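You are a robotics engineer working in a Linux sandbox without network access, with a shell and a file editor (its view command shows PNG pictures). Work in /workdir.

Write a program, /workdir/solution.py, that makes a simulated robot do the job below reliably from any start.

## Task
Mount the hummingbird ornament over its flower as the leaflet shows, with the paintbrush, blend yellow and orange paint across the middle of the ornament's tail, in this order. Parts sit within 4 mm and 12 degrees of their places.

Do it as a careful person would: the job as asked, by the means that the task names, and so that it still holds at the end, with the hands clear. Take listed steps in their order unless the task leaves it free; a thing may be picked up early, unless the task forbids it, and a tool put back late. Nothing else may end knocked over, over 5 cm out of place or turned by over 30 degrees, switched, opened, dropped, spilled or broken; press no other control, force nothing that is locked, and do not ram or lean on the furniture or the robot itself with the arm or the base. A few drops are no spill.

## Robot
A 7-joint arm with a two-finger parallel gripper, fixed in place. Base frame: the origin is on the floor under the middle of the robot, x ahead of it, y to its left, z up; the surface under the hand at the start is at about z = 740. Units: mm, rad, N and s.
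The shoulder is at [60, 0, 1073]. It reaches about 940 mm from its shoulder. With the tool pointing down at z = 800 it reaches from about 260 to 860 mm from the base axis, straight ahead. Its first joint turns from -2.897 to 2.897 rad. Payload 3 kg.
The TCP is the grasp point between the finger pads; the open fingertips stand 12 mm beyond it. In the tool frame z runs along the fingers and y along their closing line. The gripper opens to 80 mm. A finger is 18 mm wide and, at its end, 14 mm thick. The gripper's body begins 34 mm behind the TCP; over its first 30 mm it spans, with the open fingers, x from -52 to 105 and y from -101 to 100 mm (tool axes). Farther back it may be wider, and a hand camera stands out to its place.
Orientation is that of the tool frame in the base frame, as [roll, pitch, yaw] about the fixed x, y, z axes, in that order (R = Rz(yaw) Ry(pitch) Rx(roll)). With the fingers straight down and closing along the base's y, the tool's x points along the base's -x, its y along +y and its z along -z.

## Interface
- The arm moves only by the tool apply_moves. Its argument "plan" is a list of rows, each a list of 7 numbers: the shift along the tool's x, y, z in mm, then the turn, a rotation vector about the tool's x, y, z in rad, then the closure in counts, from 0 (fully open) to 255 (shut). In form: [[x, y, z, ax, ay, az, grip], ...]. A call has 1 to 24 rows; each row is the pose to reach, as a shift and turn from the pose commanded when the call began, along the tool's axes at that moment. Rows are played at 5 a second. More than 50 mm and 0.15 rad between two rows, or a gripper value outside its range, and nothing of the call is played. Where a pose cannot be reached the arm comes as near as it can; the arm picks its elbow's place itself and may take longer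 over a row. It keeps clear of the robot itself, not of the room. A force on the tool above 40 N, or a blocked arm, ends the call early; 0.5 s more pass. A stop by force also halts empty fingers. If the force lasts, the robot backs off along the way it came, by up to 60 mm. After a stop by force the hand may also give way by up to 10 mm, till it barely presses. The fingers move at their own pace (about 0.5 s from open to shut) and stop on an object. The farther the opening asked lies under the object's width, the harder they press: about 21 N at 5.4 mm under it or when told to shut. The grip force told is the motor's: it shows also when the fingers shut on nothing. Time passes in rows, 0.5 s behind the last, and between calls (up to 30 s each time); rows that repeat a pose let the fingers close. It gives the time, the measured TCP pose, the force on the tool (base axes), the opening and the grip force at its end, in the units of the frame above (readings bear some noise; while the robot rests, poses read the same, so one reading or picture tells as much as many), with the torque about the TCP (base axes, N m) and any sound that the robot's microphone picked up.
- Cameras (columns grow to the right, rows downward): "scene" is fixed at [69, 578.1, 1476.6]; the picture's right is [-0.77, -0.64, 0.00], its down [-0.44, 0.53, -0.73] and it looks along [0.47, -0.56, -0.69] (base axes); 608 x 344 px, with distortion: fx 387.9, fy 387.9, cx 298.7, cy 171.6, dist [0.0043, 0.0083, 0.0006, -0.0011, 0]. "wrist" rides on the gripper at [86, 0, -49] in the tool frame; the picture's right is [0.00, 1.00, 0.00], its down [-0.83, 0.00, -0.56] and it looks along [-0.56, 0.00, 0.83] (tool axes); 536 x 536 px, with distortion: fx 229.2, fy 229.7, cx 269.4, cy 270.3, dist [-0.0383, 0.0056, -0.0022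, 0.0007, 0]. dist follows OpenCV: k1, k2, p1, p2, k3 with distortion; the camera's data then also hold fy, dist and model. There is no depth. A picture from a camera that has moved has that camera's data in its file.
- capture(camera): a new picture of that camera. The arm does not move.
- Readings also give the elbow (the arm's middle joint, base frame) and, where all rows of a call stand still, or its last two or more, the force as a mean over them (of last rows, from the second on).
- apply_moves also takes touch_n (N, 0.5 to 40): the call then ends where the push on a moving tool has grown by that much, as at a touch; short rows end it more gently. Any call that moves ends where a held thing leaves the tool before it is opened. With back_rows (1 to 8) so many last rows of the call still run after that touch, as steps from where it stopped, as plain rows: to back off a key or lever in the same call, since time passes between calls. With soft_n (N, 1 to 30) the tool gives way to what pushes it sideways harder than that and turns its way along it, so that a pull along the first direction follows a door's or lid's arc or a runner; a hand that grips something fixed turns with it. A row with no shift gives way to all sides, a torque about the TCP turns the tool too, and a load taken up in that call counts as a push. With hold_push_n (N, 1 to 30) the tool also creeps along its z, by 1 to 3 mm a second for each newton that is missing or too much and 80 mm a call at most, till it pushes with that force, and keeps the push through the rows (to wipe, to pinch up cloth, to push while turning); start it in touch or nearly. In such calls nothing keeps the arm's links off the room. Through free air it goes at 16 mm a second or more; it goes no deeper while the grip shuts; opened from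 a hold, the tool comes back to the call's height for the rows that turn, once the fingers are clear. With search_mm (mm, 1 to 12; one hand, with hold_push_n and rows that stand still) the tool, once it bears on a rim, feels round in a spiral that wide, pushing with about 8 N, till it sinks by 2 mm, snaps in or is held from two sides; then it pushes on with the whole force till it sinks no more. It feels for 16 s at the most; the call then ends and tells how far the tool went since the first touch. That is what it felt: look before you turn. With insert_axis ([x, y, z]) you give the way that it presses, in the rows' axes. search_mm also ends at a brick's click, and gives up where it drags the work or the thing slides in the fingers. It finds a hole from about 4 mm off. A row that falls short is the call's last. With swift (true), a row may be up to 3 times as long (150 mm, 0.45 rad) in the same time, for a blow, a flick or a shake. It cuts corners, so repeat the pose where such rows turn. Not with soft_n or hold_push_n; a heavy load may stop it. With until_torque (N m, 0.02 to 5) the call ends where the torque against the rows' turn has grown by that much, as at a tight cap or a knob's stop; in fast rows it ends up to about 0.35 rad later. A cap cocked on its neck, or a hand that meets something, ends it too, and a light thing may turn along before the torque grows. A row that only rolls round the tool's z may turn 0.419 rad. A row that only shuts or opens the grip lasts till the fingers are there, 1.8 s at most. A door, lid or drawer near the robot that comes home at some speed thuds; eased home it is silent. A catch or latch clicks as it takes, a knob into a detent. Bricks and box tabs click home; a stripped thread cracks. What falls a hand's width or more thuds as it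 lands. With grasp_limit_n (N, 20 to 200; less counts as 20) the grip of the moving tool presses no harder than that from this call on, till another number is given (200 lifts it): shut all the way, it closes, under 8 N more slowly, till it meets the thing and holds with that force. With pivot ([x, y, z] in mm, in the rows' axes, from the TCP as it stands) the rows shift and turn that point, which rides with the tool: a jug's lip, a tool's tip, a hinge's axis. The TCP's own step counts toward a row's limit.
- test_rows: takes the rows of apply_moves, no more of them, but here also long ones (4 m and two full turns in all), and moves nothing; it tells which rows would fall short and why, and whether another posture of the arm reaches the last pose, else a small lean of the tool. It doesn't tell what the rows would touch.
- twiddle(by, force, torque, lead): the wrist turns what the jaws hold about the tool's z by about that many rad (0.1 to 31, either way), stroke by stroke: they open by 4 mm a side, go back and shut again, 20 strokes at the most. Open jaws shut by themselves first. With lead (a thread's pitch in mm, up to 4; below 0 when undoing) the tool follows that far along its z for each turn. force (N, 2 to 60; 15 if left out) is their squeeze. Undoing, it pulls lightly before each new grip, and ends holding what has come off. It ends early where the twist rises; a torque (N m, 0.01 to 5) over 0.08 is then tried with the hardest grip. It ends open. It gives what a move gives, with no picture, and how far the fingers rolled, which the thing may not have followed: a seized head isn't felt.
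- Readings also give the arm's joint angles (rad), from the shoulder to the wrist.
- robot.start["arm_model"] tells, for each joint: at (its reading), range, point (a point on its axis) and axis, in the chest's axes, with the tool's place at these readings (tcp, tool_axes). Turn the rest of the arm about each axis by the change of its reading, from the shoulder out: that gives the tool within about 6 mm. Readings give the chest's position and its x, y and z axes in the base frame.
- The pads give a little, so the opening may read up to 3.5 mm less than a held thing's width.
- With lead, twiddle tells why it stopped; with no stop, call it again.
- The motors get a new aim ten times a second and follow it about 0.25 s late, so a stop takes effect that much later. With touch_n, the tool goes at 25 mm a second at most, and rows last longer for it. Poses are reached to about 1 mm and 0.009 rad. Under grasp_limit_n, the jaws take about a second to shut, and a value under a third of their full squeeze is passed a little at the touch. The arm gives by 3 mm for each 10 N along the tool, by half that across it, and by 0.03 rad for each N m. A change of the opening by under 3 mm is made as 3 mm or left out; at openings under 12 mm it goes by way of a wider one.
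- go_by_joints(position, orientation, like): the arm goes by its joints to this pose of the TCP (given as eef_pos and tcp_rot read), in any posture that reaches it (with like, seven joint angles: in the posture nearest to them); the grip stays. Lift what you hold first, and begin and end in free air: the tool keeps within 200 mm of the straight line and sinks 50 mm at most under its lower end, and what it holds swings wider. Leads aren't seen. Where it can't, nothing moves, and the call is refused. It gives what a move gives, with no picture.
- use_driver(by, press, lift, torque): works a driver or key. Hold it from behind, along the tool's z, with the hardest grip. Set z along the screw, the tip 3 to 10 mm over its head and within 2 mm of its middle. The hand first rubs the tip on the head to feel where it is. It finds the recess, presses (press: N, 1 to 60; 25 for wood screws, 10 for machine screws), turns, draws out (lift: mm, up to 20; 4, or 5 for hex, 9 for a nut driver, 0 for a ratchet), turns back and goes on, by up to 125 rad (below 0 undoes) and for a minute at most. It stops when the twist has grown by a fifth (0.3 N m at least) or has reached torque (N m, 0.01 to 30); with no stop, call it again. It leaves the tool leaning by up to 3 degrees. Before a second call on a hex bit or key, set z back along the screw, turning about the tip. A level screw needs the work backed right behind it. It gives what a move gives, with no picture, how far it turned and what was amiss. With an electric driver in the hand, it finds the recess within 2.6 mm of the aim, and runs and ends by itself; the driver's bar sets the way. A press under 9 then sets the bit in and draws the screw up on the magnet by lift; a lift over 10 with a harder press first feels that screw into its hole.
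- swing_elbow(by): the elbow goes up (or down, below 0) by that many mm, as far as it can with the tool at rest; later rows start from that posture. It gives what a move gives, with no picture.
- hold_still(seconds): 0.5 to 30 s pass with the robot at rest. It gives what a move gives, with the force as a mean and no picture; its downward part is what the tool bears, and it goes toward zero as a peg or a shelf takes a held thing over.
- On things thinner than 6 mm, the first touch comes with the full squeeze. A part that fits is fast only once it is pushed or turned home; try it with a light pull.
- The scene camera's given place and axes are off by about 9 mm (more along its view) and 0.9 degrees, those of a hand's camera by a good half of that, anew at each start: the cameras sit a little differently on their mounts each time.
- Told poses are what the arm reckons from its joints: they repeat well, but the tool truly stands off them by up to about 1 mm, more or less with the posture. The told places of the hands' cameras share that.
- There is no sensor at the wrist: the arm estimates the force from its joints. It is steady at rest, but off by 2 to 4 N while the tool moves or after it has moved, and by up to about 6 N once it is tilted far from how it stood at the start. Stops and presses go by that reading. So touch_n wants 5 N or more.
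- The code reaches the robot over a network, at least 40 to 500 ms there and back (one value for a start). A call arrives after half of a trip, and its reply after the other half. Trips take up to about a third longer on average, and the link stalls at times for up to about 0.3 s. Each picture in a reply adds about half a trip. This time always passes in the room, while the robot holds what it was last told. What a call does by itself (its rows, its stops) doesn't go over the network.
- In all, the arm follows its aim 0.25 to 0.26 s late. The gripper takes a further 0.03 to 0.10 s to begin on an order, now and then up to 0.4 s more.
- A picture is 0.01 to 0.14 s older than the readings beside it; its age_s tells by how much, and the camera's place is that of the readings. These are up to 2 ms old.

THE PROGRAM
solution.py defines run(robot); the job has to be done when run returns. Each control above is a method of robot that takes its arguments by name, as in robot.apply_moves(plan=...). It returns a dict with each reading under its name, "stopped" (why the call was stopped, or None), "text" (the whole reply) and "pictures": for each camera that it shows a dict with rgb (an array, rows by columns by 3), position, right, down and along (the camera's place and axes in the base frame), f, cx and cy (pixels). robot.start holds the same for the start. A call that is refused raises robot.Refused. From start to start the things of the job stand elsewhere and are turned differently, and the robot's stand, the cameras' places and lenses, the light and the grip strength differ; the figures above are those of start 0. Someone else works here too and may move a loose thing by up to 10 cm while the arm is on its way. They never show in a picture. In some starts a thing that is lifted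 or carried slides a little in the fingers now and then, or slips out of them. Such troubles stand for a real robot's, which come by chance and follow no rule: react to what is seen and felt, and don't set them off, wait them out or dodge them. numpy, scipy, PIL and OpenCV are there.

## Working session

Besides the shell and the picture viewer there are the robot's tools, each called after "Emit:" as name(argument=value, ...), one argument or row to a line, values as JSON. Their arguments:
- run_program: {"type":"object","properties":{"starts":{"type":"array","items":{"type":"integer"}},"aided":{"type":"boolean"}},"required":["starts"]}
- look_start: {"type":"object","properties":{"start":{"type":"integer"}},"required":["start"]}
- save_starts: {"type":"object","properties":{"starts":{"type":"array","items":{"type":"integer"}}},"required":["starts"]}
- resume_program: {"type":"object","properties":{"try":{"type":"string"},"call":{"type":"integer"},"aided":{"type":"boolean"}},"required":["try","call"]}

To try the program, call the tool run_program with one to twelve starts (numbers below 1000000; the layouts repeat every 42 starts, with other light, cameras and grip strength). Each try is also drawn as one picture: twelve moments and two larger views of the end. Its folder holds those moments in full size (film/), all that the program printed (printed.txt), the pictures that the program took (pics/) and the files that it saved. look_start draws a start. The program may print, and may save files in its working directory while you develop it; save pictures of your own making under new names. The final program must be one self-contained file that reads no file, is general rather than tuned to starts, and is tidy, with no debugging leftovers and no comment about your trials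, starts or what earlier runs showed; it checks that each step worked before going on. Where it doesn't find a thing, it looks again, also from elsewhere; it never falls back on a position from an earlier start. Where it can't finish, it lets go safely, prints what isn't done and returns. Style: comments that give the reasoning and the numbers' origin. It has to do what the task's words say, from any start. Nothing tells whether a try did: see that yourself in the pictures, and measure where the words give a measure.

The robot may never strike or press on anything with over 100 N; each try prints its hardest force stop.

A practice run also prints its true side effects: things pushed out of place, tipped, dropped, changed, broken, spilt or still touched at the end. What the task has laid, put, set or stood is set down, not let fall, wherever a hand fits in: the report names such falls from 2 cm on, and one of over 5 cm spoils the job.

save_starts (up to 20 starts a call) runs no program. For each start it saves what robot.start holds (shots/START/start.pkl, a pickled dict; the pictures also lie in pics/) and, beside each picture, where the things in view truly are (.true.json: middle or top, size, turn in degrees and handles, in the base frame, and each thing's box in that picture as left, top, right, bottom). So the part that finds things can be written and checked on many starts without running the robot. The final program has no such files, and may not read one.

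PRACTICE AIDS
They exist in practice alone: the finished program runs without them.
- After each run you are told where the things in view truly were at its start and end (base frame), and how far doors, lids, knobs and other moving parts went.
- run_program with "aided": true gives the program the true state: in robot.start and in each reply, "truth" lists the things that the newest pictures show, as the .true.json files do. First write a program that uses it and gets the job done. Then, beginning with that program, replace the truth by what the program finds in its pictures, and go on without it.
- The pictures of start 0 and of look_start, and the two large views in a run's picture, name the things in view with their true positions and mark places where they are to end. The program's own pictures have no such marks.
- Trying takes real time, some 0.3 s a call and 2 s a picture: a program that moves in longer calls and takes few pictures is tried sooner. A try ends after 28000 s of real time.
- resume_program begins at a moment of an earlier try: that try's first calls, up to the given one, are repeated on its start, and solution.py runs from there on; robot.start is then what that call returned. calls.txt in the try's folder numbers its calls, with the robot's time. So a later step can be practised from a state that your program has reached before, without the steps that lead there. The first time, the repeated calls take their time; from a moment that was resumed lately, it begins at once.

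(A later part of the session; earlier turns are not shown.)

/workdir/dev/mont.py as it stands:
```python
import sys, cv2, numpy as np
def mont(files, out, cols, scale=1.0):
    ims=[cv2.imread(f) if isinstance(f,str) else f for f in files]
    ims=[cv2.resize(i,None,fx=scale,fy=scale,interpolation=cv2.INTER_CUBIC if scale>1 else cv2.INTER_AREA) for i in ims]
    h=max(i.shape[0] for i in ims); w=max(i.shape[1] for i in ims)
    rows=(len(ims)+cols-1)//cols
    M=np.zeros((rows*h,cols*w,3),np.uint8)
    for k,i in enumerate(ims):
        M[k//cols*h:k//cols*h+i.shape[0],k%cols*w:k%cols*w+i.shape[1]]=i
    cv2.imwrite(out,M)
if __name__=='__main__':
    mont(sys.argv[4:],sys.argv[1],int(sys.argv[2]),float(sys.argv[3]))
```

Emit:
run_program(
  starts=[0],
  aided=true,
)

```text
start 0: the program ran to its end; ended at 236 s after 178 calls; force stops 2, the hardest at 224 N; side effects: none; picture: runs/006_start0/film.png
truly, at the start (base frame, mm): slate plinth middle [620.0, 14.0, 750.0], turned -92.0 degrees; oak post middle [649.0, 235.0, 789.0], turned -70.0 degrees; flower stem middle [666.0, 188.0, 778.0], turned -70.0 degrees; clay leaf middle [510.0, 130.0, 746.0], turned 104.0 degrees; clay leaf middle [369.0, 218.0, 746.0], turned -167.0 degrees; clay flower middle [505.0, 429.0, 755.0], turned 115.0 degrees; hummingbird ornament middle [388.0, 13.0, 758.0], turned 173.0 degrees; paintbrush middle [610.0, -210.0, 753.0], turned -146.0 degrees; paint dish middle [588.0, -168.0, 745.0], turned 4.0 degrees; brush rest middle [570.0, -280.0, 750.0], turned 0.0 degrees
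truly, at the end (base frame, mm): slate plinth middle [620.0, 14.0, 750.0], turned -92.0 degrees; oak post middle [649.0, 235.0, 789.0], turned -70.0 degrees; flower stem middle [666.0, 188.0, 778.0], turned -70.0 degrees; clay leaf middle [508.0, 129.0, 746.0], turned 105.0 degrees; clay leaf middle [369.0, 218.0, 746.0], turned -167.0 degrees; clay flower middle [505.0, 429.0, 755.0], turned 115.0 degrees; hummingbird ornament middle [388.0, 13.0, 758.0], turned 173.0 degrees; paintbrush middle [610.0, -210.0, 753.0], turned -146.0 degrees; paint dish middle [588.0, -168.0, 745.0], turned 4.0 degrees; brush rest middle [570.0, -280.0, 750.0], turned 0.0 degrees; drying block middle [640.0, 258.0, 749.0], turned -70.0 degrees; leaflet middle [848.0, 136.0, 873.0], turned -93.0 degrees
 -2.87 -0.57  0.19]
birdlow (array([-36.5 ,  36.78,  58.74]), array([ -9.44, -39.71, -10.91])) [-2.52 -0.25  2.54  2.32 -2.87 -0.57  0.18]
birdlow (array([-33.71,   2.99,  57.24]), array([  0.9 , -41.71, -38.35])) [-2.48 -0.26  2.52  2.32 -2.88 -0.57  0.18]
leaf (array([ 179.03, -169.68,    4.18]), array([-37.59, -24.12,  72.85])) [ 0.16  0.42 -0.15  2.41 -0.52  0.27  0.63]
STOP stopped in row 8: the force on the tool passed its limit at 65 N (the readings are from after the stop); the commanded pose is now the measured one
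leaf (array([0., 0., 0.]), array([0., 0., 0.])) [ 0.55  0.48 -0.35  2.33 -1.1   0.56  0.66]
leaf (array([ 0.67, -1.12, -4.82]), array([-0.81, -0.07,  0.25])) [ 0.7   0.41  0.15  2.4  -0.7   0.89 -0.3 ]
leaf (array([ 0.72, -1.11, -4.71]), array([-0.73,  0.02,  0.08])) [-0.8   0.48  1.11  2.83  0.11  0.07 -1.66]
leaf (array([-0.2 , -0.67, -5.04]), array([-0.73,  0.17,  0.23])) [-0.56  0.47  1.01  2.56 -0.54  0.68 -2.38]
flower (array([-0.79, -0.6 , -7.22]), array([-0.6 ,  0.01,  0.09])) [-2.1  -1.13  2.47  1.18  0.87  1.63  0.28]
flower (array([-0.47,  0.  , -6.47]), array([-0.6 ,  0.09,  0.15])) [-1.43 -0.88  2.22  1.99  0.92  0.63  0.25]
flower (array([-1.24, -0.17, -7.16]), array([-0.37, -0.09,  0.18])) [-1.54 -0.69  2.35  2.19  2.09  0.51 -1.95]
flower (array([-1.11, -0.65, -7.12]), array([-0.74, -0.12,  0.  ])) [-1.35 -1.22  2.11  1.64  0.49  1.06 -1.37]
post (array([-1.96, -0.71, -6.22]), array([-0.53, -0.3 ,  0.15])) [-2.68 -1.34  2.79  0.44  0.32  1.99 -0.03]
post (array([-0.78,  1.39, -4.8 ]), array([-0.43,  0.09, -0.03])) [-2.12 -0.69  2.42  1.79  0.57  0.87 -0.31]
post (array([ 0.04,  0.35, -4.76]), array([-0.38,  0.01, -0.03])) [-2.16 -0.76  2.31  1.76  0.89  1.1   0.8 ]
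stem (array([-1.06,  0.99, -1.92]), array([-0.29, -0.82,  0.34])) [-2.62 -1.32  2.46  0.56  0.56  1.96 -0.19]
stem (array([-1.2 ,  0.6 , -2.07]), array([-0.09, -1.01,  0.19])) [-1.94 -0.84  2.11  1.84  0.88  0.96 -0.57]
dish (array([ 0.82, -0.3 , -1.82]), array([-0.36, -0.62, -0.02])) [-2.72 -1.14  2.2   1.42  0.61  1.55 -0.61]
dish (array([ 0.16,  0.13, -2.31]), array([-0.17, -0.79,  0.14])) [-2.73 -1.03  2.14  1.72  1.03  1.42 -0.02]
dish (array([ 0.01, -0.62, -2.61]), array([-0.26, -1.02,  0.33])) [-2.08 -1.02  2.08  2.31  1.53  0.39 -0.15]
dish (array([ 1.02, -0.27, -2.16]), array([-0.4 , -0.49,  0.17])) [-2.4  -1.04  2.09  1.84  0.64  1.1  -1.17]
dish (array([ 0.78,  0.28, -2.16]), array([-0.28, -0.82,  0.4 ])) [-2.72 -0.9   2.2   1.81  0.93  1.28 -3.12]
```

```bash
cd /workdir; sed 's/array//g' runs/006_start0/printed.txt | head -48 | cut -c1-170; grep -n -i "stop\|short" runs/006_start0/calls.txt | head; head -5 runs/006_start0/calls.txt | cut -c1-300
```

```text
plinth (([0.1 , 0.01, 0.14]), ([ 0.21, -0.29,  0.17])) [ 0.03  0.48 -0.14  2.1   0.74  0.77  0.87]
plinth (([-0.28, -0.52,  0.08]), ([ 0.14, -0.15, -0.08])) [ 0.21  0.45 -0.2   2.12  0.24  0.64  0.62]
plinth (([-0.4 , -0.1 , -0.68]), ([ 0.19, -0.02,  0.12])) [ 0.11  0.48 -0.1   1.72  0.05  1.37 -0.02]
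plinth (([-0.19, -0.8 , -1.02]), ([ 0.08, -0.1 ,  0.04])) [ 0.1   0.91 -0.11  1.36  0.09  1.47 -0.03]
plinth (([-0.53,  0.  ,  0.22]), ([-0.02, -0.1 , -0.09])) [ 0.16  0.42 -0.12  2.25  0.12  0.37 -0.05]
plinth (([ 0.03, -0.77, -0.01]), ([-0.13, -0.  , -0.09])) [ 0.1   0.48 -0.04  2.05 -0.13  0.74 -0.61]
plinth (([ 0.  , -0.51, -0.06]), ([-0.1 , -0.19,  0.3 ])) [ 0.23  0.48 -0.07  2.09 -0.6   0.74 -0.92]
plinth (([0.4 , 0.01, 0.4 ]), ([-0.  , -0.21, -0.19])) [-0.18  0.3   0.13  2.18 -0.04  0.66 -1.59]
plinth (([ 0.92, -0.62,  0.08]), ([ 0.19, -0.05,  0.02])) [ 0.31  0.36 -0.21  2.33 -1.4   0.39 -0.92]
bird (([ 0.64, -0.79, -0.06]), ([ 0.21, -0.12, -0.1 ])) [ 0.23 -0.14 -0.3   2.92  0.78  0.43  0.96]
bird (([ 0.47, -0.13,  0.24]), ([-0.02,  0.02,  0.13])) [ 0.21 -0.03 -0.29  2.74  0.36  0.7   0.48]
bird (([ 0.19, -0.3 , -0.16]), ([0.09, 0.17, 0.29])) [ 0.26  0.02 -0.22  2.66  0.02  0.8   0.01]
bird (([0.47, 0.13, 0.34]), ([ 0.01,  0.02, -0.13])) [ 0.31 -0.02 -0.16  2.73 -0.34  0.72 -0.43]
bird (([0.34, 0.19, 0.14]), ([-0.24,  0.04,  0.27])) [ 0.29 -0.12 -0.15  2.89 -0.82  0.5  -0.87]
bird (([0.45, 0.2 , 0.74]), ([-0.14, -0.18,  0.08])) [ 0.13 -0.15 -0.25  2.97 -1.53  0.17 -1.25]
bird (([0.11, 0.07, 0.24]), ([-0.03, -0.01,  0.1 ])) [ 1.4  -0.13 -1.76  2.79 -2.26 -0.12 -1.59]
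bird (([-35.85, -12.87,   9.38]), ([  9.3 , -25.27,  -0.  ])) [ 2.71 -0.11 -2.82  2.59 -2.88 -0.26 -0.71]
bird (([-34.99, -13.64,   7.18]), ([  9.38, -24.77,  -0.18])) [ 2.3  -0.19 -2.62  2.58 -2.61 -0.32 -0.69]
bird (([-33.89, -12.88,   2.78]), ([ 9.400e+00, -2.493e+01, -1.000e-02])) [ 1.99 -0.27 -2.52  2.65 -2.3  -0.33 -0.71]
bird (([-32.87, -12.55,  -3.42]), ([  9.24, -24.83,   0.1 ])) [ 1.58 -0.4  -2.33  2.79 -2.   -0.25 -0.75]
bird (([-31.54, -12.11,  -9.82]), ([ 9.370e+00, -2.523e+01,  2.000e-02])) [ 1.07 -0.8  -2.12  2.9  -2.06  0.08 -0.54]
bird (([-26.28, -14.11, -12.32]), ([  7.11, -25.89,  11.02])) [ 1.   -0.9  -2.12  2.89 -2.35  0.13  0.  ]
bird (([-18.05, -25.53, -12.32]), ([  0.1 , -27.38,  40.5 ])) [ 1.   -0.9  -2.12  2.89 -2.35  0.13 -0.  ]
bird (([-16.81, -39.56, -12.22]), ([ -7.3 , -27.64,  69.89])) [ 1.   -0.9  -2.12  2.89 -2.35  0.13 -0.  ]
bird (([-22.81, -52.42, -12.22]), ([-15.19, -26.53,  99.2 ])) [ 1.   -0.9  -2.12  2.89 -2.35  0.13 -0.  ]
bird (([-34.43, -60.55, -12.22]), ([-23.65, -23.83, 128.36])) [ 1.   -0.9  -2.12  2.89 -2.35  0.13 -0.  ]
bird (([-48.56, -61.79, -12.22]), ([-32.82, -19.11, 157.26])) [ 1.   -0.9  -2.12  2.89 -2.35  0.13 -0.  ]
STOP stopped in row 4: the force on the tool passed its limit at 224 N (the readings are from after the stop); the commanded pose is now the measured one
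birdlow (([0., 0., 0.]), ([0., 0., 0.])) [ 1.1  -1.26 -2.35  2.71 -2.67  0.16  0.34]
birdlow (([  4.01, -77.41, -44.76]), ([-11.42,  -8.39, 102.82])) [ 0.99 -1.33 -2.34  2.79 -2.85  0.33  0.59]
birdlow (([ 59.42, -80.89, -38.46]), ([-11.68,  -8.7 , 102.86])) [ 1.48 -0.97 -2.37  2.55 -2.39 -0.15  0.15]
birdlow (([75.29, 69.32, 64.14]), ([-42.7 , -15.06,  97.45])) [-2.77 -0.21  2.74  2.33 -2.85 -0.57  0.2 ]
birdlow (([43.58, 86.6 , 62.74]), ([-35.68, -23.66,  70.6 ])) [-2.73 -0.22  2.72  2.33 -2.88 -0.57  0.21]
birdlow (([ 7.39, 85.41, 61.44]), ([-27.8 , -30.46,  43.44])) [-2.64 -0.23  2.64  2.33 -2.88 -0.57  0.21]
birdlow (([-21.52,  67.09,  59.44]), ([-19.05, -35.97,  16.67])) [-2.56 -0.24  2.58  2.32 -2.87 -0.57  0.19]
birdlow (([-36.5 ,  36.78,  58.74]), ([ -9.44, -39.71, -10.91])) [-2.52 -0.25  2.54  2.32 -2.87 -0.57  0.18]
birdlow (([-33.71,   2.99,  57.24]), ([  0.9 , -41.71, -38.35])) [-2.48 -0.26  2.52  2.32 -2.88 -0.57  0.18]
leaf (([ 179.03, -169.68,    4.18]), ([-37.59, -24.12,  72.85])) [ 0.16  0.42 -0.15  2.41 -0.52  0.27  0.63]
STOP stopped in row 8: the force on the tool passed its limit at 65 N (the readings are from after the stop); the commanded pose is now the measured one
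leaf (([0., 0., 0.]), ([0., 0., 0.])) [ 0.55  0.48 -0.35  2.33 -1.1   0.56  0.66]
leaf (([ 0.67, -1.12, -4.82]), ([-0.81, -0.07,  0.25])) [ 0.7   0.41  0.15  2.4  -0.7   0.89 -0.3 ]
leaf (([ 0.72, -1.11, -4.71]), ([-0.73,  0.02,  0.08])) [-0.8   0.48  1.11  2.83  0.11  0.07 -1.66]
leaf (([-0.2 , -0.67, -5.04]), ([-0.73,  0.17,  0.23])) [-0.56  0.47  1.01  2.56 -0.54  0.68 -2.38]
flower (([-0.79, -0.6 , -7.22]), ([-0.6 ,  0.01,  0.09])) [-2.1  -1.13  2.47  1.18  0.87  1.63  0.28]
flower (([-0.47,  0.  , -6.47]), ([-0.6 ,  0.09,  0.15])) [-1.43 -0.88  2.22  1.99  0.92  0.63  0.25]
flower (([-1.24, -0.17, -7.16]), ([-0.37, -0.09,  0.18])) [-1.54 -0.69  2.35  2.19  2.09  0.51 -1.95]
flower (([-1.11, -0.65, -7.12]), ([-0.74, -0.12,  0.  ])) [-1.35 -1.22  2.11  1.64  0.49  1.06 -1.37]
post (([-1.96, -0.71, -6.22]), ([-0.53, -0.3 ,  0.15])) [-2.68 -1.34  2.79  0.44  0.32  1.99 -0.03]
1 0.8 s apply_moves
2 1.7 s apply_moves
3 2.6 s apply_moves
4 3.6 s apply_moves
5 6.6 s apply_moves
```

View /workdir/runs/006_start0/film.png

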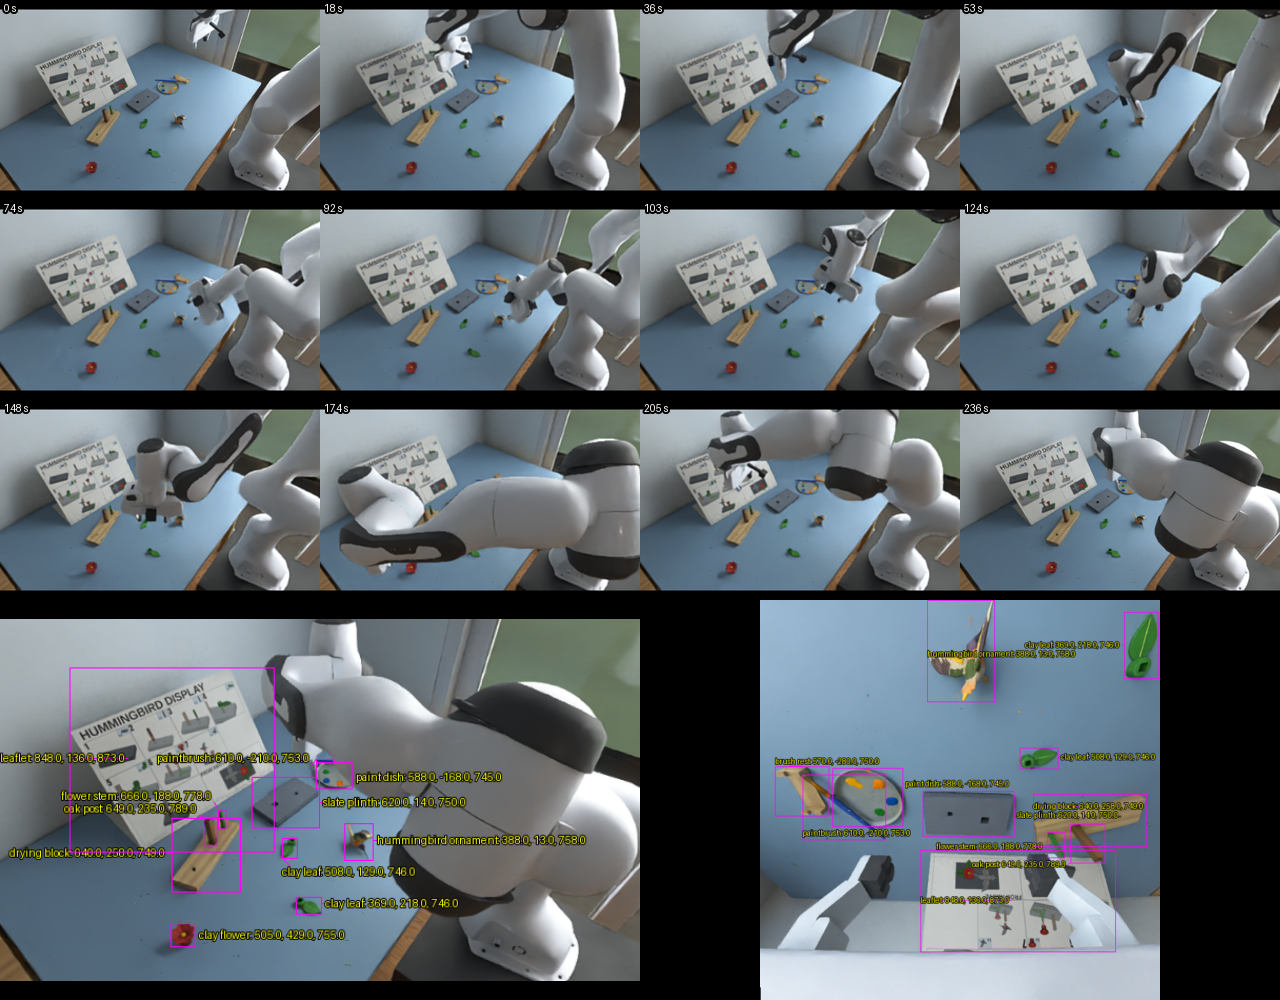

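```bash
cd /workdir; python3 - <<'E'
import sys; sys.path.insert(0,'dev')
import pickle,cv2,numpy as np
L=pickle.load(open('runs/006_start0/log.pkl','rb'))
from mont import mont
def crop(i,r=90,s=2.6,c=(269,270)):
    im=np.ascontiguousarray(L[i]['pic']['rgb'][c[1]-r:c[1]+r,c[0]-r:c[0]+r][::-1,::-1,::-1])
    im=cv2.resize(im,None,fx=s,fy=s,interpolation=cv2.INTER_CUBIC); cv2.putText(im,f"{i} {L[i]['tag']}",(5,20),0,0.6,(0,0,255),2); return im
print([(i,l['tag']) for i,l in enumerate(L)][26:])
mont([crop(i) for i in (9,10,11,12,13,14,15,38,39,40,41,42)],'dev/a.png',4,1)
mont([crop(i) for i in (3,4,43,45,46,47,48,49,50,51,52,54)],'dev/b.png',4,1)
print(L[16]['last']['text'])
E
```

```text
[(26, 'bird'), (27, 'birdlow'), (28, 'birdlow'), (29, 'birdlow'), (30, 'birdlow'), (31, 'birdlow'), (32, 'birdlow'), (33, 'birdlow'), (34, 'birdlow'), (35, 'birdlow'), (36, 'leaf'), (37, 'leaf'), (38, 'leaf'), (39, 'leaf'), (40, 'leaf'), (41, 'flower'), (42, 'flower'), (43, 'flower'), (44, 'flower'), (45, 'post'), (46, 'post'), (47, 'post'), (48, 'stem'), (49, 'stem'), (50, 'dish'), (51, 'dish'), (52, 'dish'), (53, 'dish'), (54, 'dish')]
time_s: 64.0
eef_pos: [377.9, 9.5, 852.7]
tcp_rot: [-3.14, -0.229, 0.349]
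contact_force: [0.9, -0.5, -0.8]
ft_torque: [0.35, 0.12, 0.06]
finger_gap: 80.2
gripper_force: 0.0
joint angles: [2.709, -0.11, -2.817, 2.587, -2.875, -0.257, -0.714]
elbow: [173.1, -23.1, 1378.9]
out of reach, approached as far as the arm can: row 2 (row 2: joint 3, 5 at its end (1 is at the shoulder); short by 10.0 mm and 0.122 rad)
joints allow a turn about the tool's z of: [2.793, -2.793]
chest position: [0.1, 0.2, 1073.0]
chest axes: [[1.0, 0.0, 0.0], [0.0, 1.0, 0.0], [0.0, 0.0, 1.0]]
```

View /workdir/dev/a.png

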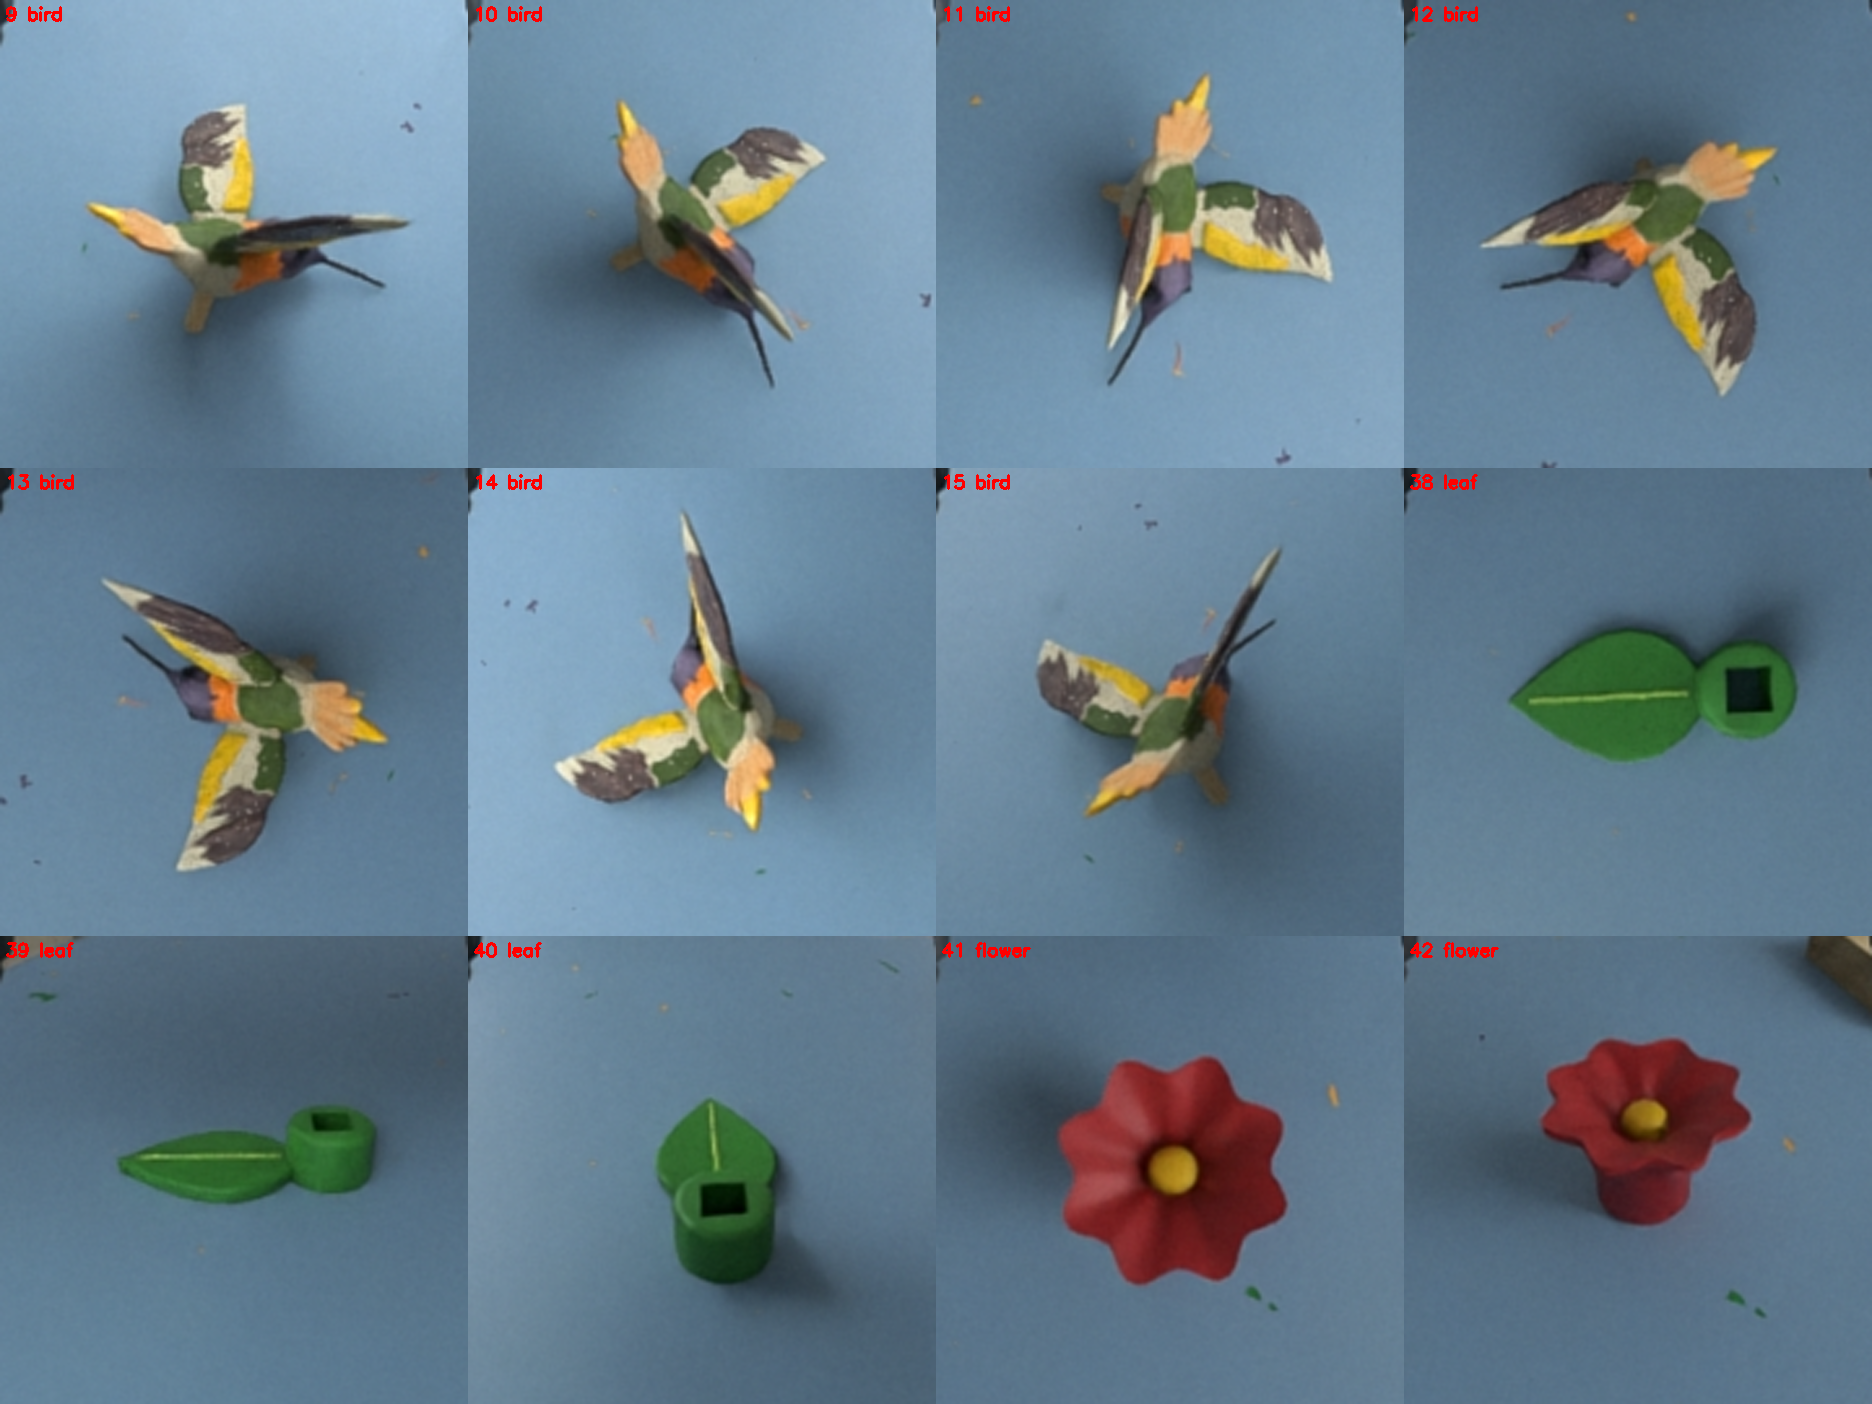

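View /workdir/dev/b.png

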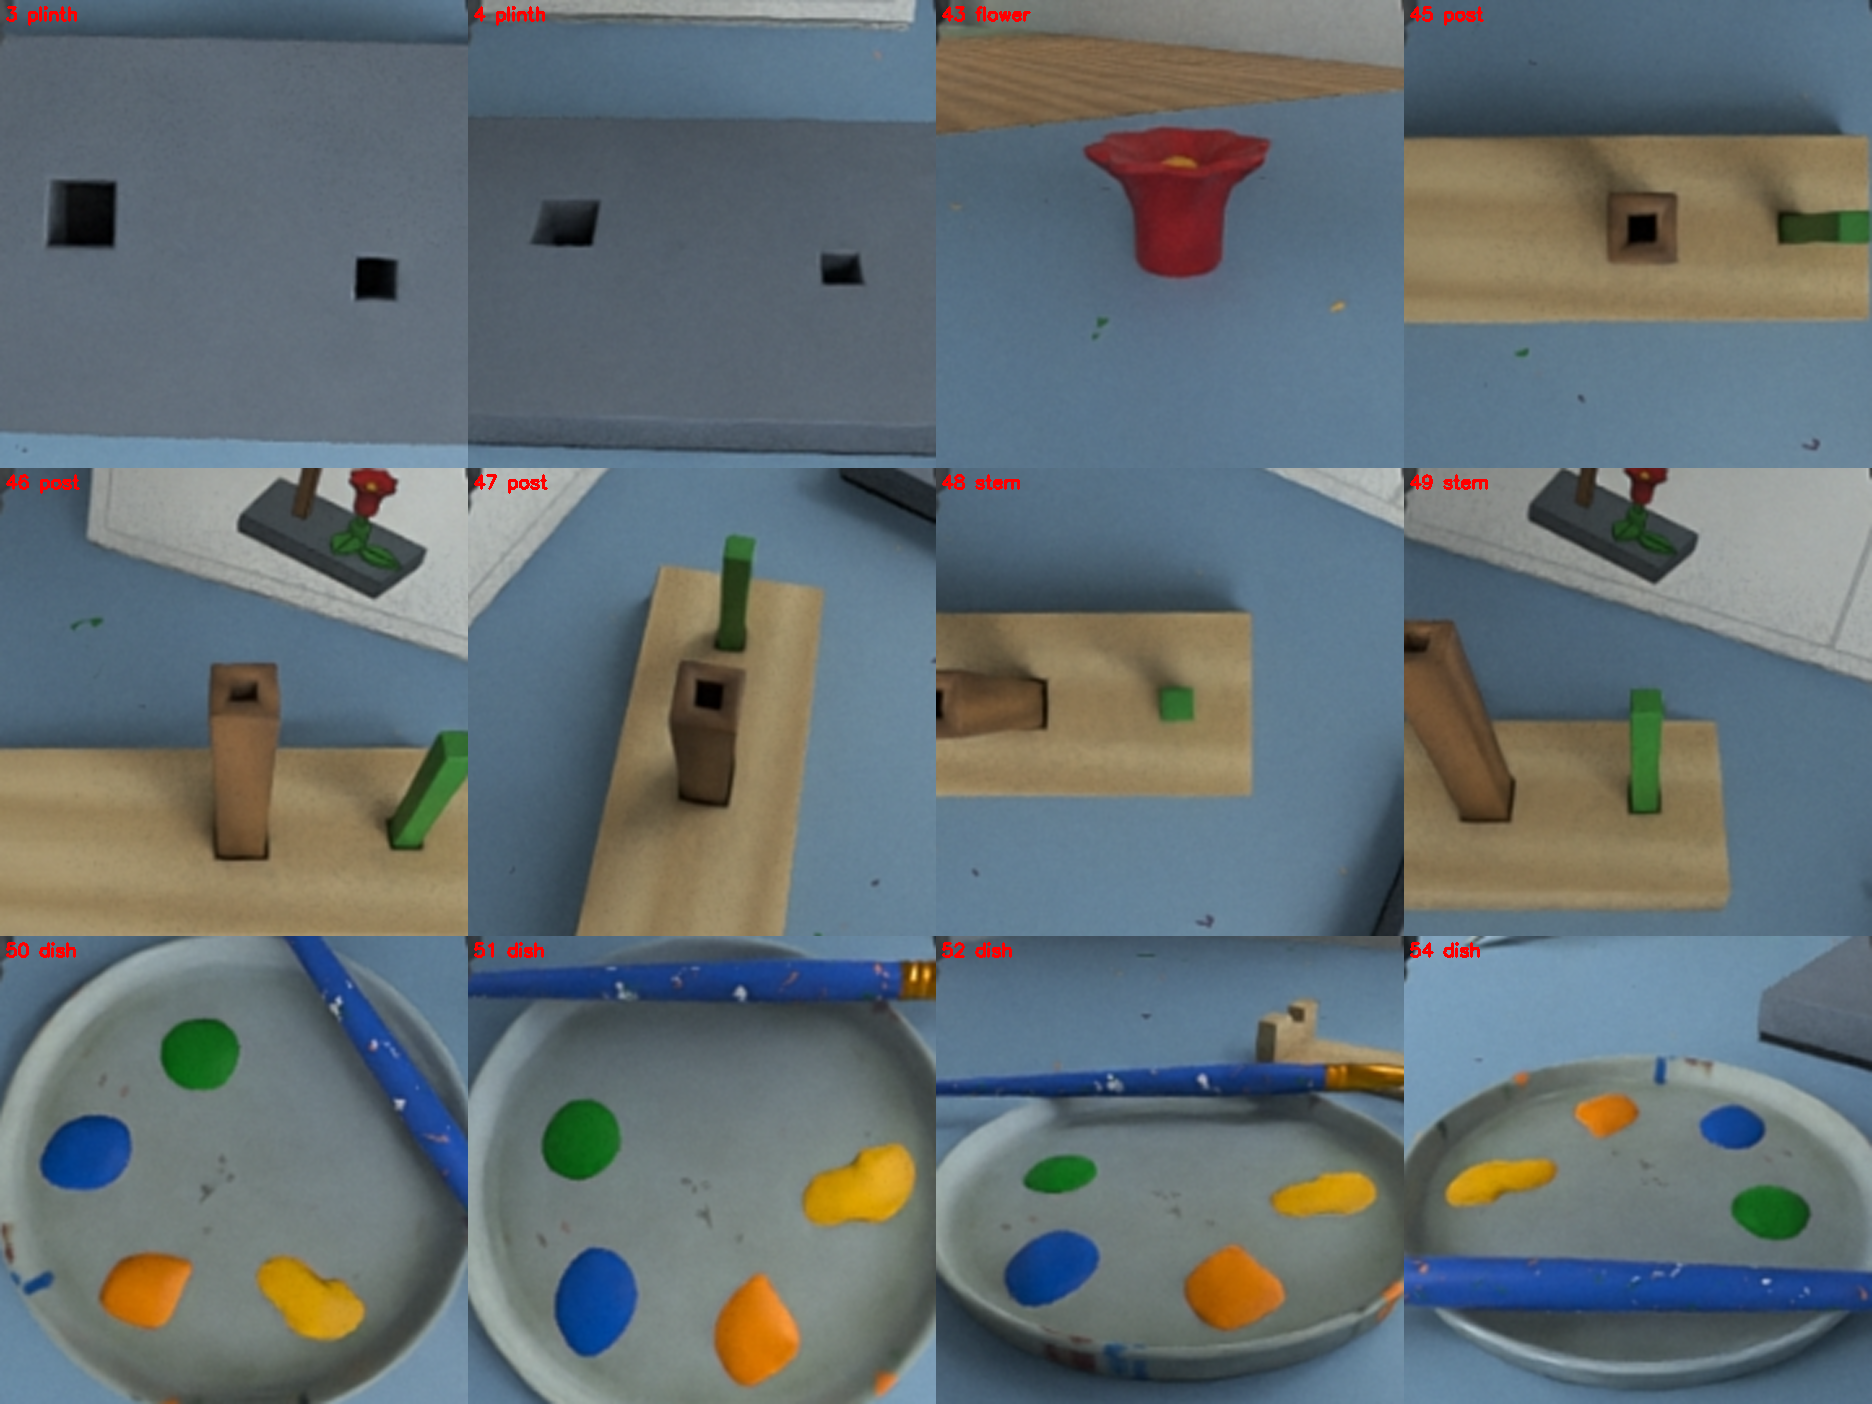

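```bash
cd /workdir; python3 - <<'E'
import pickle,numpy as np
from scipy.spatial.transform import Rotation as Ro
np.set_printoptions(precision=2,suppress=True,linewidth=150)
L=pickle.load(open('runs/006_start0/log.pkl','rb'))
for l in L[:16]+L[45:50]:
    R=Ro.from_euler('xyz',l['last']['tcp_rot']).as_matrix(); w=l['pic']
    C=np.c_[w['right'],w['down'],w['along']]
    print(R.T@(w['position']-np.array(l['last']['eef_pos'])), Ro.from_matrix(R.T@C).as_euler('xyz',degrees=True), l['last']['contact_force'])
E
```

```text
[ 86.33  -0.12 -48.68] [-34.37  -0.08  90.12] [-1.6, -0.1, 1.0]
[ 86.75   0.57 -49.  ] [-34.16  -0.17  89.82] [-0.1, -1.1, 0.3]
[ 85.95   0.69 -49.1 ] [-34.15  -0.1   90.07] [0.0, 0.0, -2.4]
[ 86.24   0.95 -49.1 ] [-34.27  -0.03  89.96] [-0.7, 0.7, -0.4]
[ 85.7    0.64 -49.17] [-34.09  -0.08  89.97] [-0.2, -0.3, -0.4]
[ 85.24   0.7  -49.4 ] [-34.11  -0.05  89.82] [-0.6, -0.1, -1.9]
[ 85.17  -0.16 -49.66] [-34.18   0.15  90.07] [0.0, -0.4, -1.5]
[ 85.23   0.25 -48.7 ] [-34.16   0.04  89.95] [0.0, 1.3, -2.5]
[ 85.38  -0.39 -49.44] [-34.13   0.04  89.96] [0.4, -0.5, 0.3]
[ 87.03  -0.17 -48.42] [-34.39  -0.08  90.08] [0.0, -1.5, -0.1]
[ 86.97   0.14 -48.61] [-34.25  -0.01  90.08] [-2.0, -0.5, -1.0]
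[ 86.25   0.74 -49.07] [-34.2    0.02  90.15] [-0.3, -0.6, 0.1]
[ 85.67   0.58 -49.38] [-34.17  -0.11  89.89] [0.8, 1.1, -1.0]
[ 85.38   0.34 -49.42] [-34.21   0.17  90.11] [1.0, 0.5, -1.4]
[ 85.64  -0.29 -48.8 ] [-34.3    0.1   90.07] [0.8, -0.5, -0.4]
[ 85.66  -0.23 -49.17] [-34.25  -0.01  90.08] [0.3, -0.7, 0.0]
[ 86.28   0.95 -49.45] [-34.13  -0.    90.03] [-0.8, 2.4, -0.9]
[ 85.86   0.41 -48.86] [-34.08  -0.13  89.9 ] [0.1, 0.1, -0.7]
[ 86.91   0.15 -48.59] [-34.18  -0.13  89.83] [0.7, 0.8, -0.7]
[ 86.1    0.92 -48.9 ] [-34.26  -0.08  89.98] [-1.7, 1.6, -2.2]
[ 85.23   1.25 -49.39] [-34.06  -0.08  89.91] [-0.8, -0.3, -0.5]
```

```bash
cd /workdir; cat > dev/v0.py <<'E'
import numpy as np, cv2, pickle
from scipy.spatial.transform import Rotation as Ro
from scipy.optimize import least_squares
np.set_printoptions(precision=2,suppress=True,linewidth=150)
D=np.pi/180
def rv(w): return cv2.Rodrigues(np.asarray(w,float))[0]
def rz(a): return rv([0,0,a])
C0=Ro.from_euler('xyz',[-34.2,0,90],degrees=True).as_matrix()
class V:
    def __init__(s,l,use='cam'):
        w=l['pic']; s.rgb=w['rgb']; s.img=cv2.GaussianBlur(w['rgb'].astype(np.float32),(0,0),0.6)
        s.R0=Ro.from_matrix(np.c_[w['right'],w['down'],w['along']]).as_matrix(); s.p0=np.array(w['position'],float)
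        s.tR=Ro.from_euler('xyz',l['last']['tcp_rot']).as_matrix(); s.tp=np.array(l['last']['eef_pos'])
        if use=='tcp': s.R0=s.tR@C0; s.p0=s.tp+s.tR@[86,0,-49]
        s.k=w['dist']; s.f=np.array([w['f'],w['fy']]); s.c=np.array([w['cx'],w['cy']]); s.set(np.zeros(6))
    def set(s,cal,ex=np.zeros(6),intr=np.zeros(4)):
        s.p=s.p0+s.R0@cal[:3]+ex[:3]; s.R=rv(ex[3:]*D)@s.R0@rv(cal[3:6]*D); s.intr=intr
    def proj(s,P):
        Q=(np.asarray(P,float)-s.p)@s.R; x=Q[...,0]/Q[...,2]; y=Q[...,1]/Q[...,2]; r=x*x+y*y; k=s.k
        g=1+(k[0]+s.intr[3]*0.01)*r+k[1]*r*r
        return np.stack([x*g+2*k[2]*x*y+k[3]*(r+2*x*x),y*g+k[2]*(r+2*y*y)+2*k[3]*x*y],-1)*(s.f+s.intr[0])+s.c+s.intr[1:3]
    def ray(s,uv):
        K=np.array([[s.f[0],0,s.c[0]],[0,s.f[1],s.c[1]],[0,0,1]])
        n=cv2.undistortPoints(np.asarray(uv,float).reshape(-1,1,2),K,np.array(s.k,float)).reshape(-1,2)
        d=np.c_[n,np.ones(len(n))]@s.R.T; return d/np.linalg.norm(d,axis=1,keepdims=True)
    def sample(s,uv,img=None):
        uv=uv.astype(np.float32); return cv2.remap(s.img if img is None else img,uv[...,0],uv[...,1],cv2.INTER_CUBIC)
    def edges(s,P,T,rng):
        a=s.proj(P); t=s.proj(P+0.1*T)-a; t/=np.linalg.norm(t,axis=1,keepdims=True); n=np.c_[-t[:,1],t[:,0]]
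        o=np.arange(-rng-1,rng+1.01,0.25)
        pr=sum(s.sample(a[:,None]+o[None,:,None]*n[:,None]+k*t[:,None]) for k in(-1,0,1))/3
        g=np.linalg.norm(pr[:,4:]-pr[:,:-4],axis=2); o=o[2:-2]
        i=np.clip(np.argmax(g,1),2,len(o)-3); j=np.arange(len(a))
        l,m,r=g[j,i-2],g[j,i],g[j,i+2]
        d=o[i]+0.5*np.clip(0.5*(l-r)/np.minimum(l-2*m+r,-1e-6),-1,1)
        ok=(m>6)&(np.abs(d)<rng)&(a.min(1)>6)&(a[:,0]<530)&(a[:,1]<335)
        return a+d[:,None]*n,n,ok
def rect(cx,cy,hx,hy,z,step,marg=1.2):
    P=[];T=[];N=[]
    for nx,ny,h,l in((1,0,hx,hy),(0,1,hy,hx),(-1,0,hx,hy),(0,-1,hy,hx)):
        for u in np.linspace(-1,1,step):
            u=u*(l-marg); P.append([cx+nx*h-ny*u,cy+ny*h+nx*u,z]);T.append([-ny,nx,0]);N.append([nx,ny,0])
    return np.array(P,float),np.array(T,float),np.array(N,float)
def show(v,uvs,c=(269,270),r=110,s=4,col=[(0,0,255),(0,255,255)]):
    x0,y0=int(c[0]-r),int(c[1]-r)
    im=cv2.warpAffine(np.ascontiguousarray(v.rgb[...,::-1]),np.float32([[s,0,-x0*s],[0,s,-y0*s]]),(int(2*r*s),)*2,flags=cv2.INTER_CUBIC)
    for k,uv in enumerate(uvs):
        for u in uv: cv2.circle(im,(int(round((u[0]-x0)*s)),int(round((u[1]-y0)*s))),1,col[k],-1)
    return im
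E
cat > dev/c1.py <<'E'
import sys; sys.path.insert(0,'dev')
from v0 import *
from mont import mont
L=pickle.load(open('runs/006_start0/log.pkl','rb'))
for use,free_intr,free_ex in(('cam',0,0),('tcp',0,0),('cam',1,1),('cam',0,1)):
    Vs=[V(l,use) for l in L[:9]]
    def model(x):
        m=x[10:]
        a=rect(0,0,80,45,20,24,6); b=rect(m[0],m[1],m[2],m[2],20,8); c=rect(m[3],m[4],m[5],m[5],20,5)
        P,T,N=[np.vstack(k) for k in zip(a,b,c)]; R=rz(x[9]*D)
        return P@R.T+x[6:9],T@R.T,N@R.T
    x=np.r_[np.zeros(6),620,14,740,-92,-32,4,7.5,32,-10,4.6,np.zeros(4),np.zeros(54)]
    def setall(x):
        for k,v in enumerate(Vs): v.set(x[:6],x[20+6*k:26+6*k]*free_ex,x[16:20]*free_intr)
    for rng in(12,8,5,3,2,2):
        setall(x); P,T,N=model(x); M=[]
        for v in Vs:
            q,n,ok=v.edges(P,T,rng); ok[:96]&=(((v.p-P)*N).sum(1)<0)[:96]; M.append((q,n,ok))
        def res(x):
            setall(x); P=model(x)[0]
            return np.concatenate([((v.proj(P[ok])-q[ok])*n[ok]).sum(1) for v,(q,n,ok) in zip(Vs,M)]+[x[16:20]*1e-3,(x[20:].reshape(-1,6)*[1,1,1,5,5,5]).ravel()*(0.5 if rng<4 else 5)])
        x=least_squares(res,x,loss='soft_l1',f_scale=0.3,max_nfev=15).x
    r=res(x)[:-58]
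    print(use,free_intr,free_ex,'cal',x[:6],'pose',x[6:10],'holes',x[10:16],'intr',x[16:20],'med',np.median(abs(r)),'rms',r.std())
    if free_ex: print(x[20:].reshape(-1,6))
mont([show(v,[v.proj(model(x)[0])],r=170,s=2) for v in Vs[2:5]],'dev/a.png',3,1)
E
python3 dev/c1.py
```

```text
cam 0 0 cal [ 0.19  1.65 -3.71  0.23  0.66  0.6 ] pose [619.22  14.6  739.58 -91.91] holes [-35.04   4.94   7.4   31.19  -8.02   4.46] intr [0. 0. 0. 0.] med 0.20349159522354116 rms 0.4080475990820584
tcp 0 0 cal [ 0.53  2.09 -3.78  0.33  0.56  0.31] pose [619.51  13.88 739.67 -91.69] holes [-35.05   4.91   7.39  31.15  -8.08   4.47] intr [0. 0. 0. 0.] med 0.3560492895529059 rms 0.5592988051637049
cam 1 1 cal [ 1.67  2.94 -5.68  0.37  0.58  0.3 ] pose [619.34  14.79 738.63 -91.71] holes [-35.12   4.96   7.39  31.21  -7.96   4.46] intr [3.42 1.62 1.47 0.86] med 0.14842069708501424 rms 0.30269529853116633
[[-0.35  0.01  0.04 -0.   -0.12  0.02]
 [ 0.52  0.12 -0.59 -0.03  0.26  0.13]
 [-0.24  0.17  2.1   0.17 -0.25 -0.03]
 [-0.06 -0.19 -0.55  0.03 -0.   -0.03]
 [-0.1  -0.12 -0.25  0.16  0.05 -0.06]
 [ 0.26  0.59 -0.26 -0.22  0.01  0.02]
 [ 0.16 -0.06  0.13  0.12 -0.12 -0.03]
 [ 0.08 -0.31  1.31 -0.04 -0.02  0.2 ]
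 [-0.2  -0.08  0.    0.14 -0.06 -0.12]]
cam 0 1 cal [ 0.64  2.18 -1.94  0.55  0.51  0.27] pose [619.51  14.54 737.6  -91.65] holes [-35.11   4.9    7.38  31.1   -7.99   4.45] intr [ 0. -0. -0. -0.] med 0.1565542743135456 rms 0.31349613943419413
[[-0.44  0.03  0.02 -0.12 -0.26  0.01]
 [ 0.74  0.21 -0.3   0.04  0.36  0.09]
 [-0.24 -0.04  0.52  0.07 -0.27 -0.01]
 [ 0.14 -0.11 -0.32  0.03 -0.1   0.01]
 [-0.34 -0.11 -0.15  0.16  0.13 -0.05]
 [ 0.14  0.67 -0.26 -0.33  0.03  0.01]
 [ 0.21 -0.32  0.16  0.17 -0.1  -0.03]
 [ 0.12  0.02  0.87 -0.24 -0.05  0.07]
 [-0.18 -0.16 -0.13  0.13 -0.04 -0.08]]
```

```bash
cd /workdir; python3 - <<'E'
import pickle,numpy as np
from scipy.spatial.transform import Rotation as Ro
np.set_printoptions(precision=3,suppress=True,linewidth=150)
for i in (0,1,24):
    d=pickle.load(open(f'shots/{i}/start.pkl','rb')); m=d['arm_model']
    at=np.array(m['at']); P=np.array(m['point']); A=np.array(m['axis']); tcp=np.array(m['tcp']); T=np.array(m['tool_axes']).T
    # bring to zero configuration
    R=np.eye(3); t=np.zeros(3); P0=[];A0=[]
    for k in range(7):
        P0.append(R@P[k]+t); A0.append(R@A[k])
        Rk=Ro.from_rotvec(-at[k]*A[k]/np.linalg.norm(A[k])).as_matrix()
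        t=R@(P[k]-Rk@P[k])+t; R=R@Rk
    print(np.c_[P0,A0]); print(R@tcp+t); print(R@T)
E
```

```text
[[ 60.      0.      0.      0.      0.      1.   ]
 [ 60.      0.      0.      0.      1.      0.   ]
 [ 60.082  -0.004 316.02    0.     -0.      1.   ]
 [142.495  -0.049 315.991  -0.      1.      0.   ]
 [ 60.018  -0.066 699.971   0.     -0.      1.   ]
 [ 60.018  -0.066 699.971  -0.      1.      0.   ]
 [-28.014  -0.067 806.978   0.     -0.      1.   ]]
[-28.013  -0.058 906.978]
[[ 1. -0.  0.]
 [ 0.  1. -0.]
 [-0.  0.  1.]]
[[ 60.      0.      0.      0.      0.      1.   ]
 [ 60.      0.      0.      0.      1.      0.   ]
 [ 59.939  -0.013 316.034  -0.     -0.      1.   ]
 [142.469  -0.057 316.038   0.      1.      0.   ]
 [ 60.013  -0.017 700.031  -0.     -0.      1.   ]
 [ 60.013  -0.017 700.031   0.      1.      0.   ]
 [-27.988  -0.024 807.047  -0.     -0.      1.   ]]
[-28.042  -0.021 907.047]
[[ 1. -0. -0.]
 [ 0.  1. -0.]
 [ 0.  0.  1.]]
[[ 60.      0.      0.      0.      0.      1.   ]
 [ 60.      0.      0.      0.      1.      0.   ]
 [ 60.005   0.026 316.041  -0.      0.      1.   ]
 [142.421   0.024 315.974   0.      1.     -0.   ]
 [ 59.84    0.065 699.988   0.      0.      1.   ]
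 [ 59.84    0.065 699.988   0.      1.     -0.   ]
 [-28.169   0.068 807.008  -0.      0.      1.   ]]
[-28.18    0.045 907.008]
[[ 1.  0. -0.]
 [-0.  1.  0.]
 [ 0.  0.  1.]]
```

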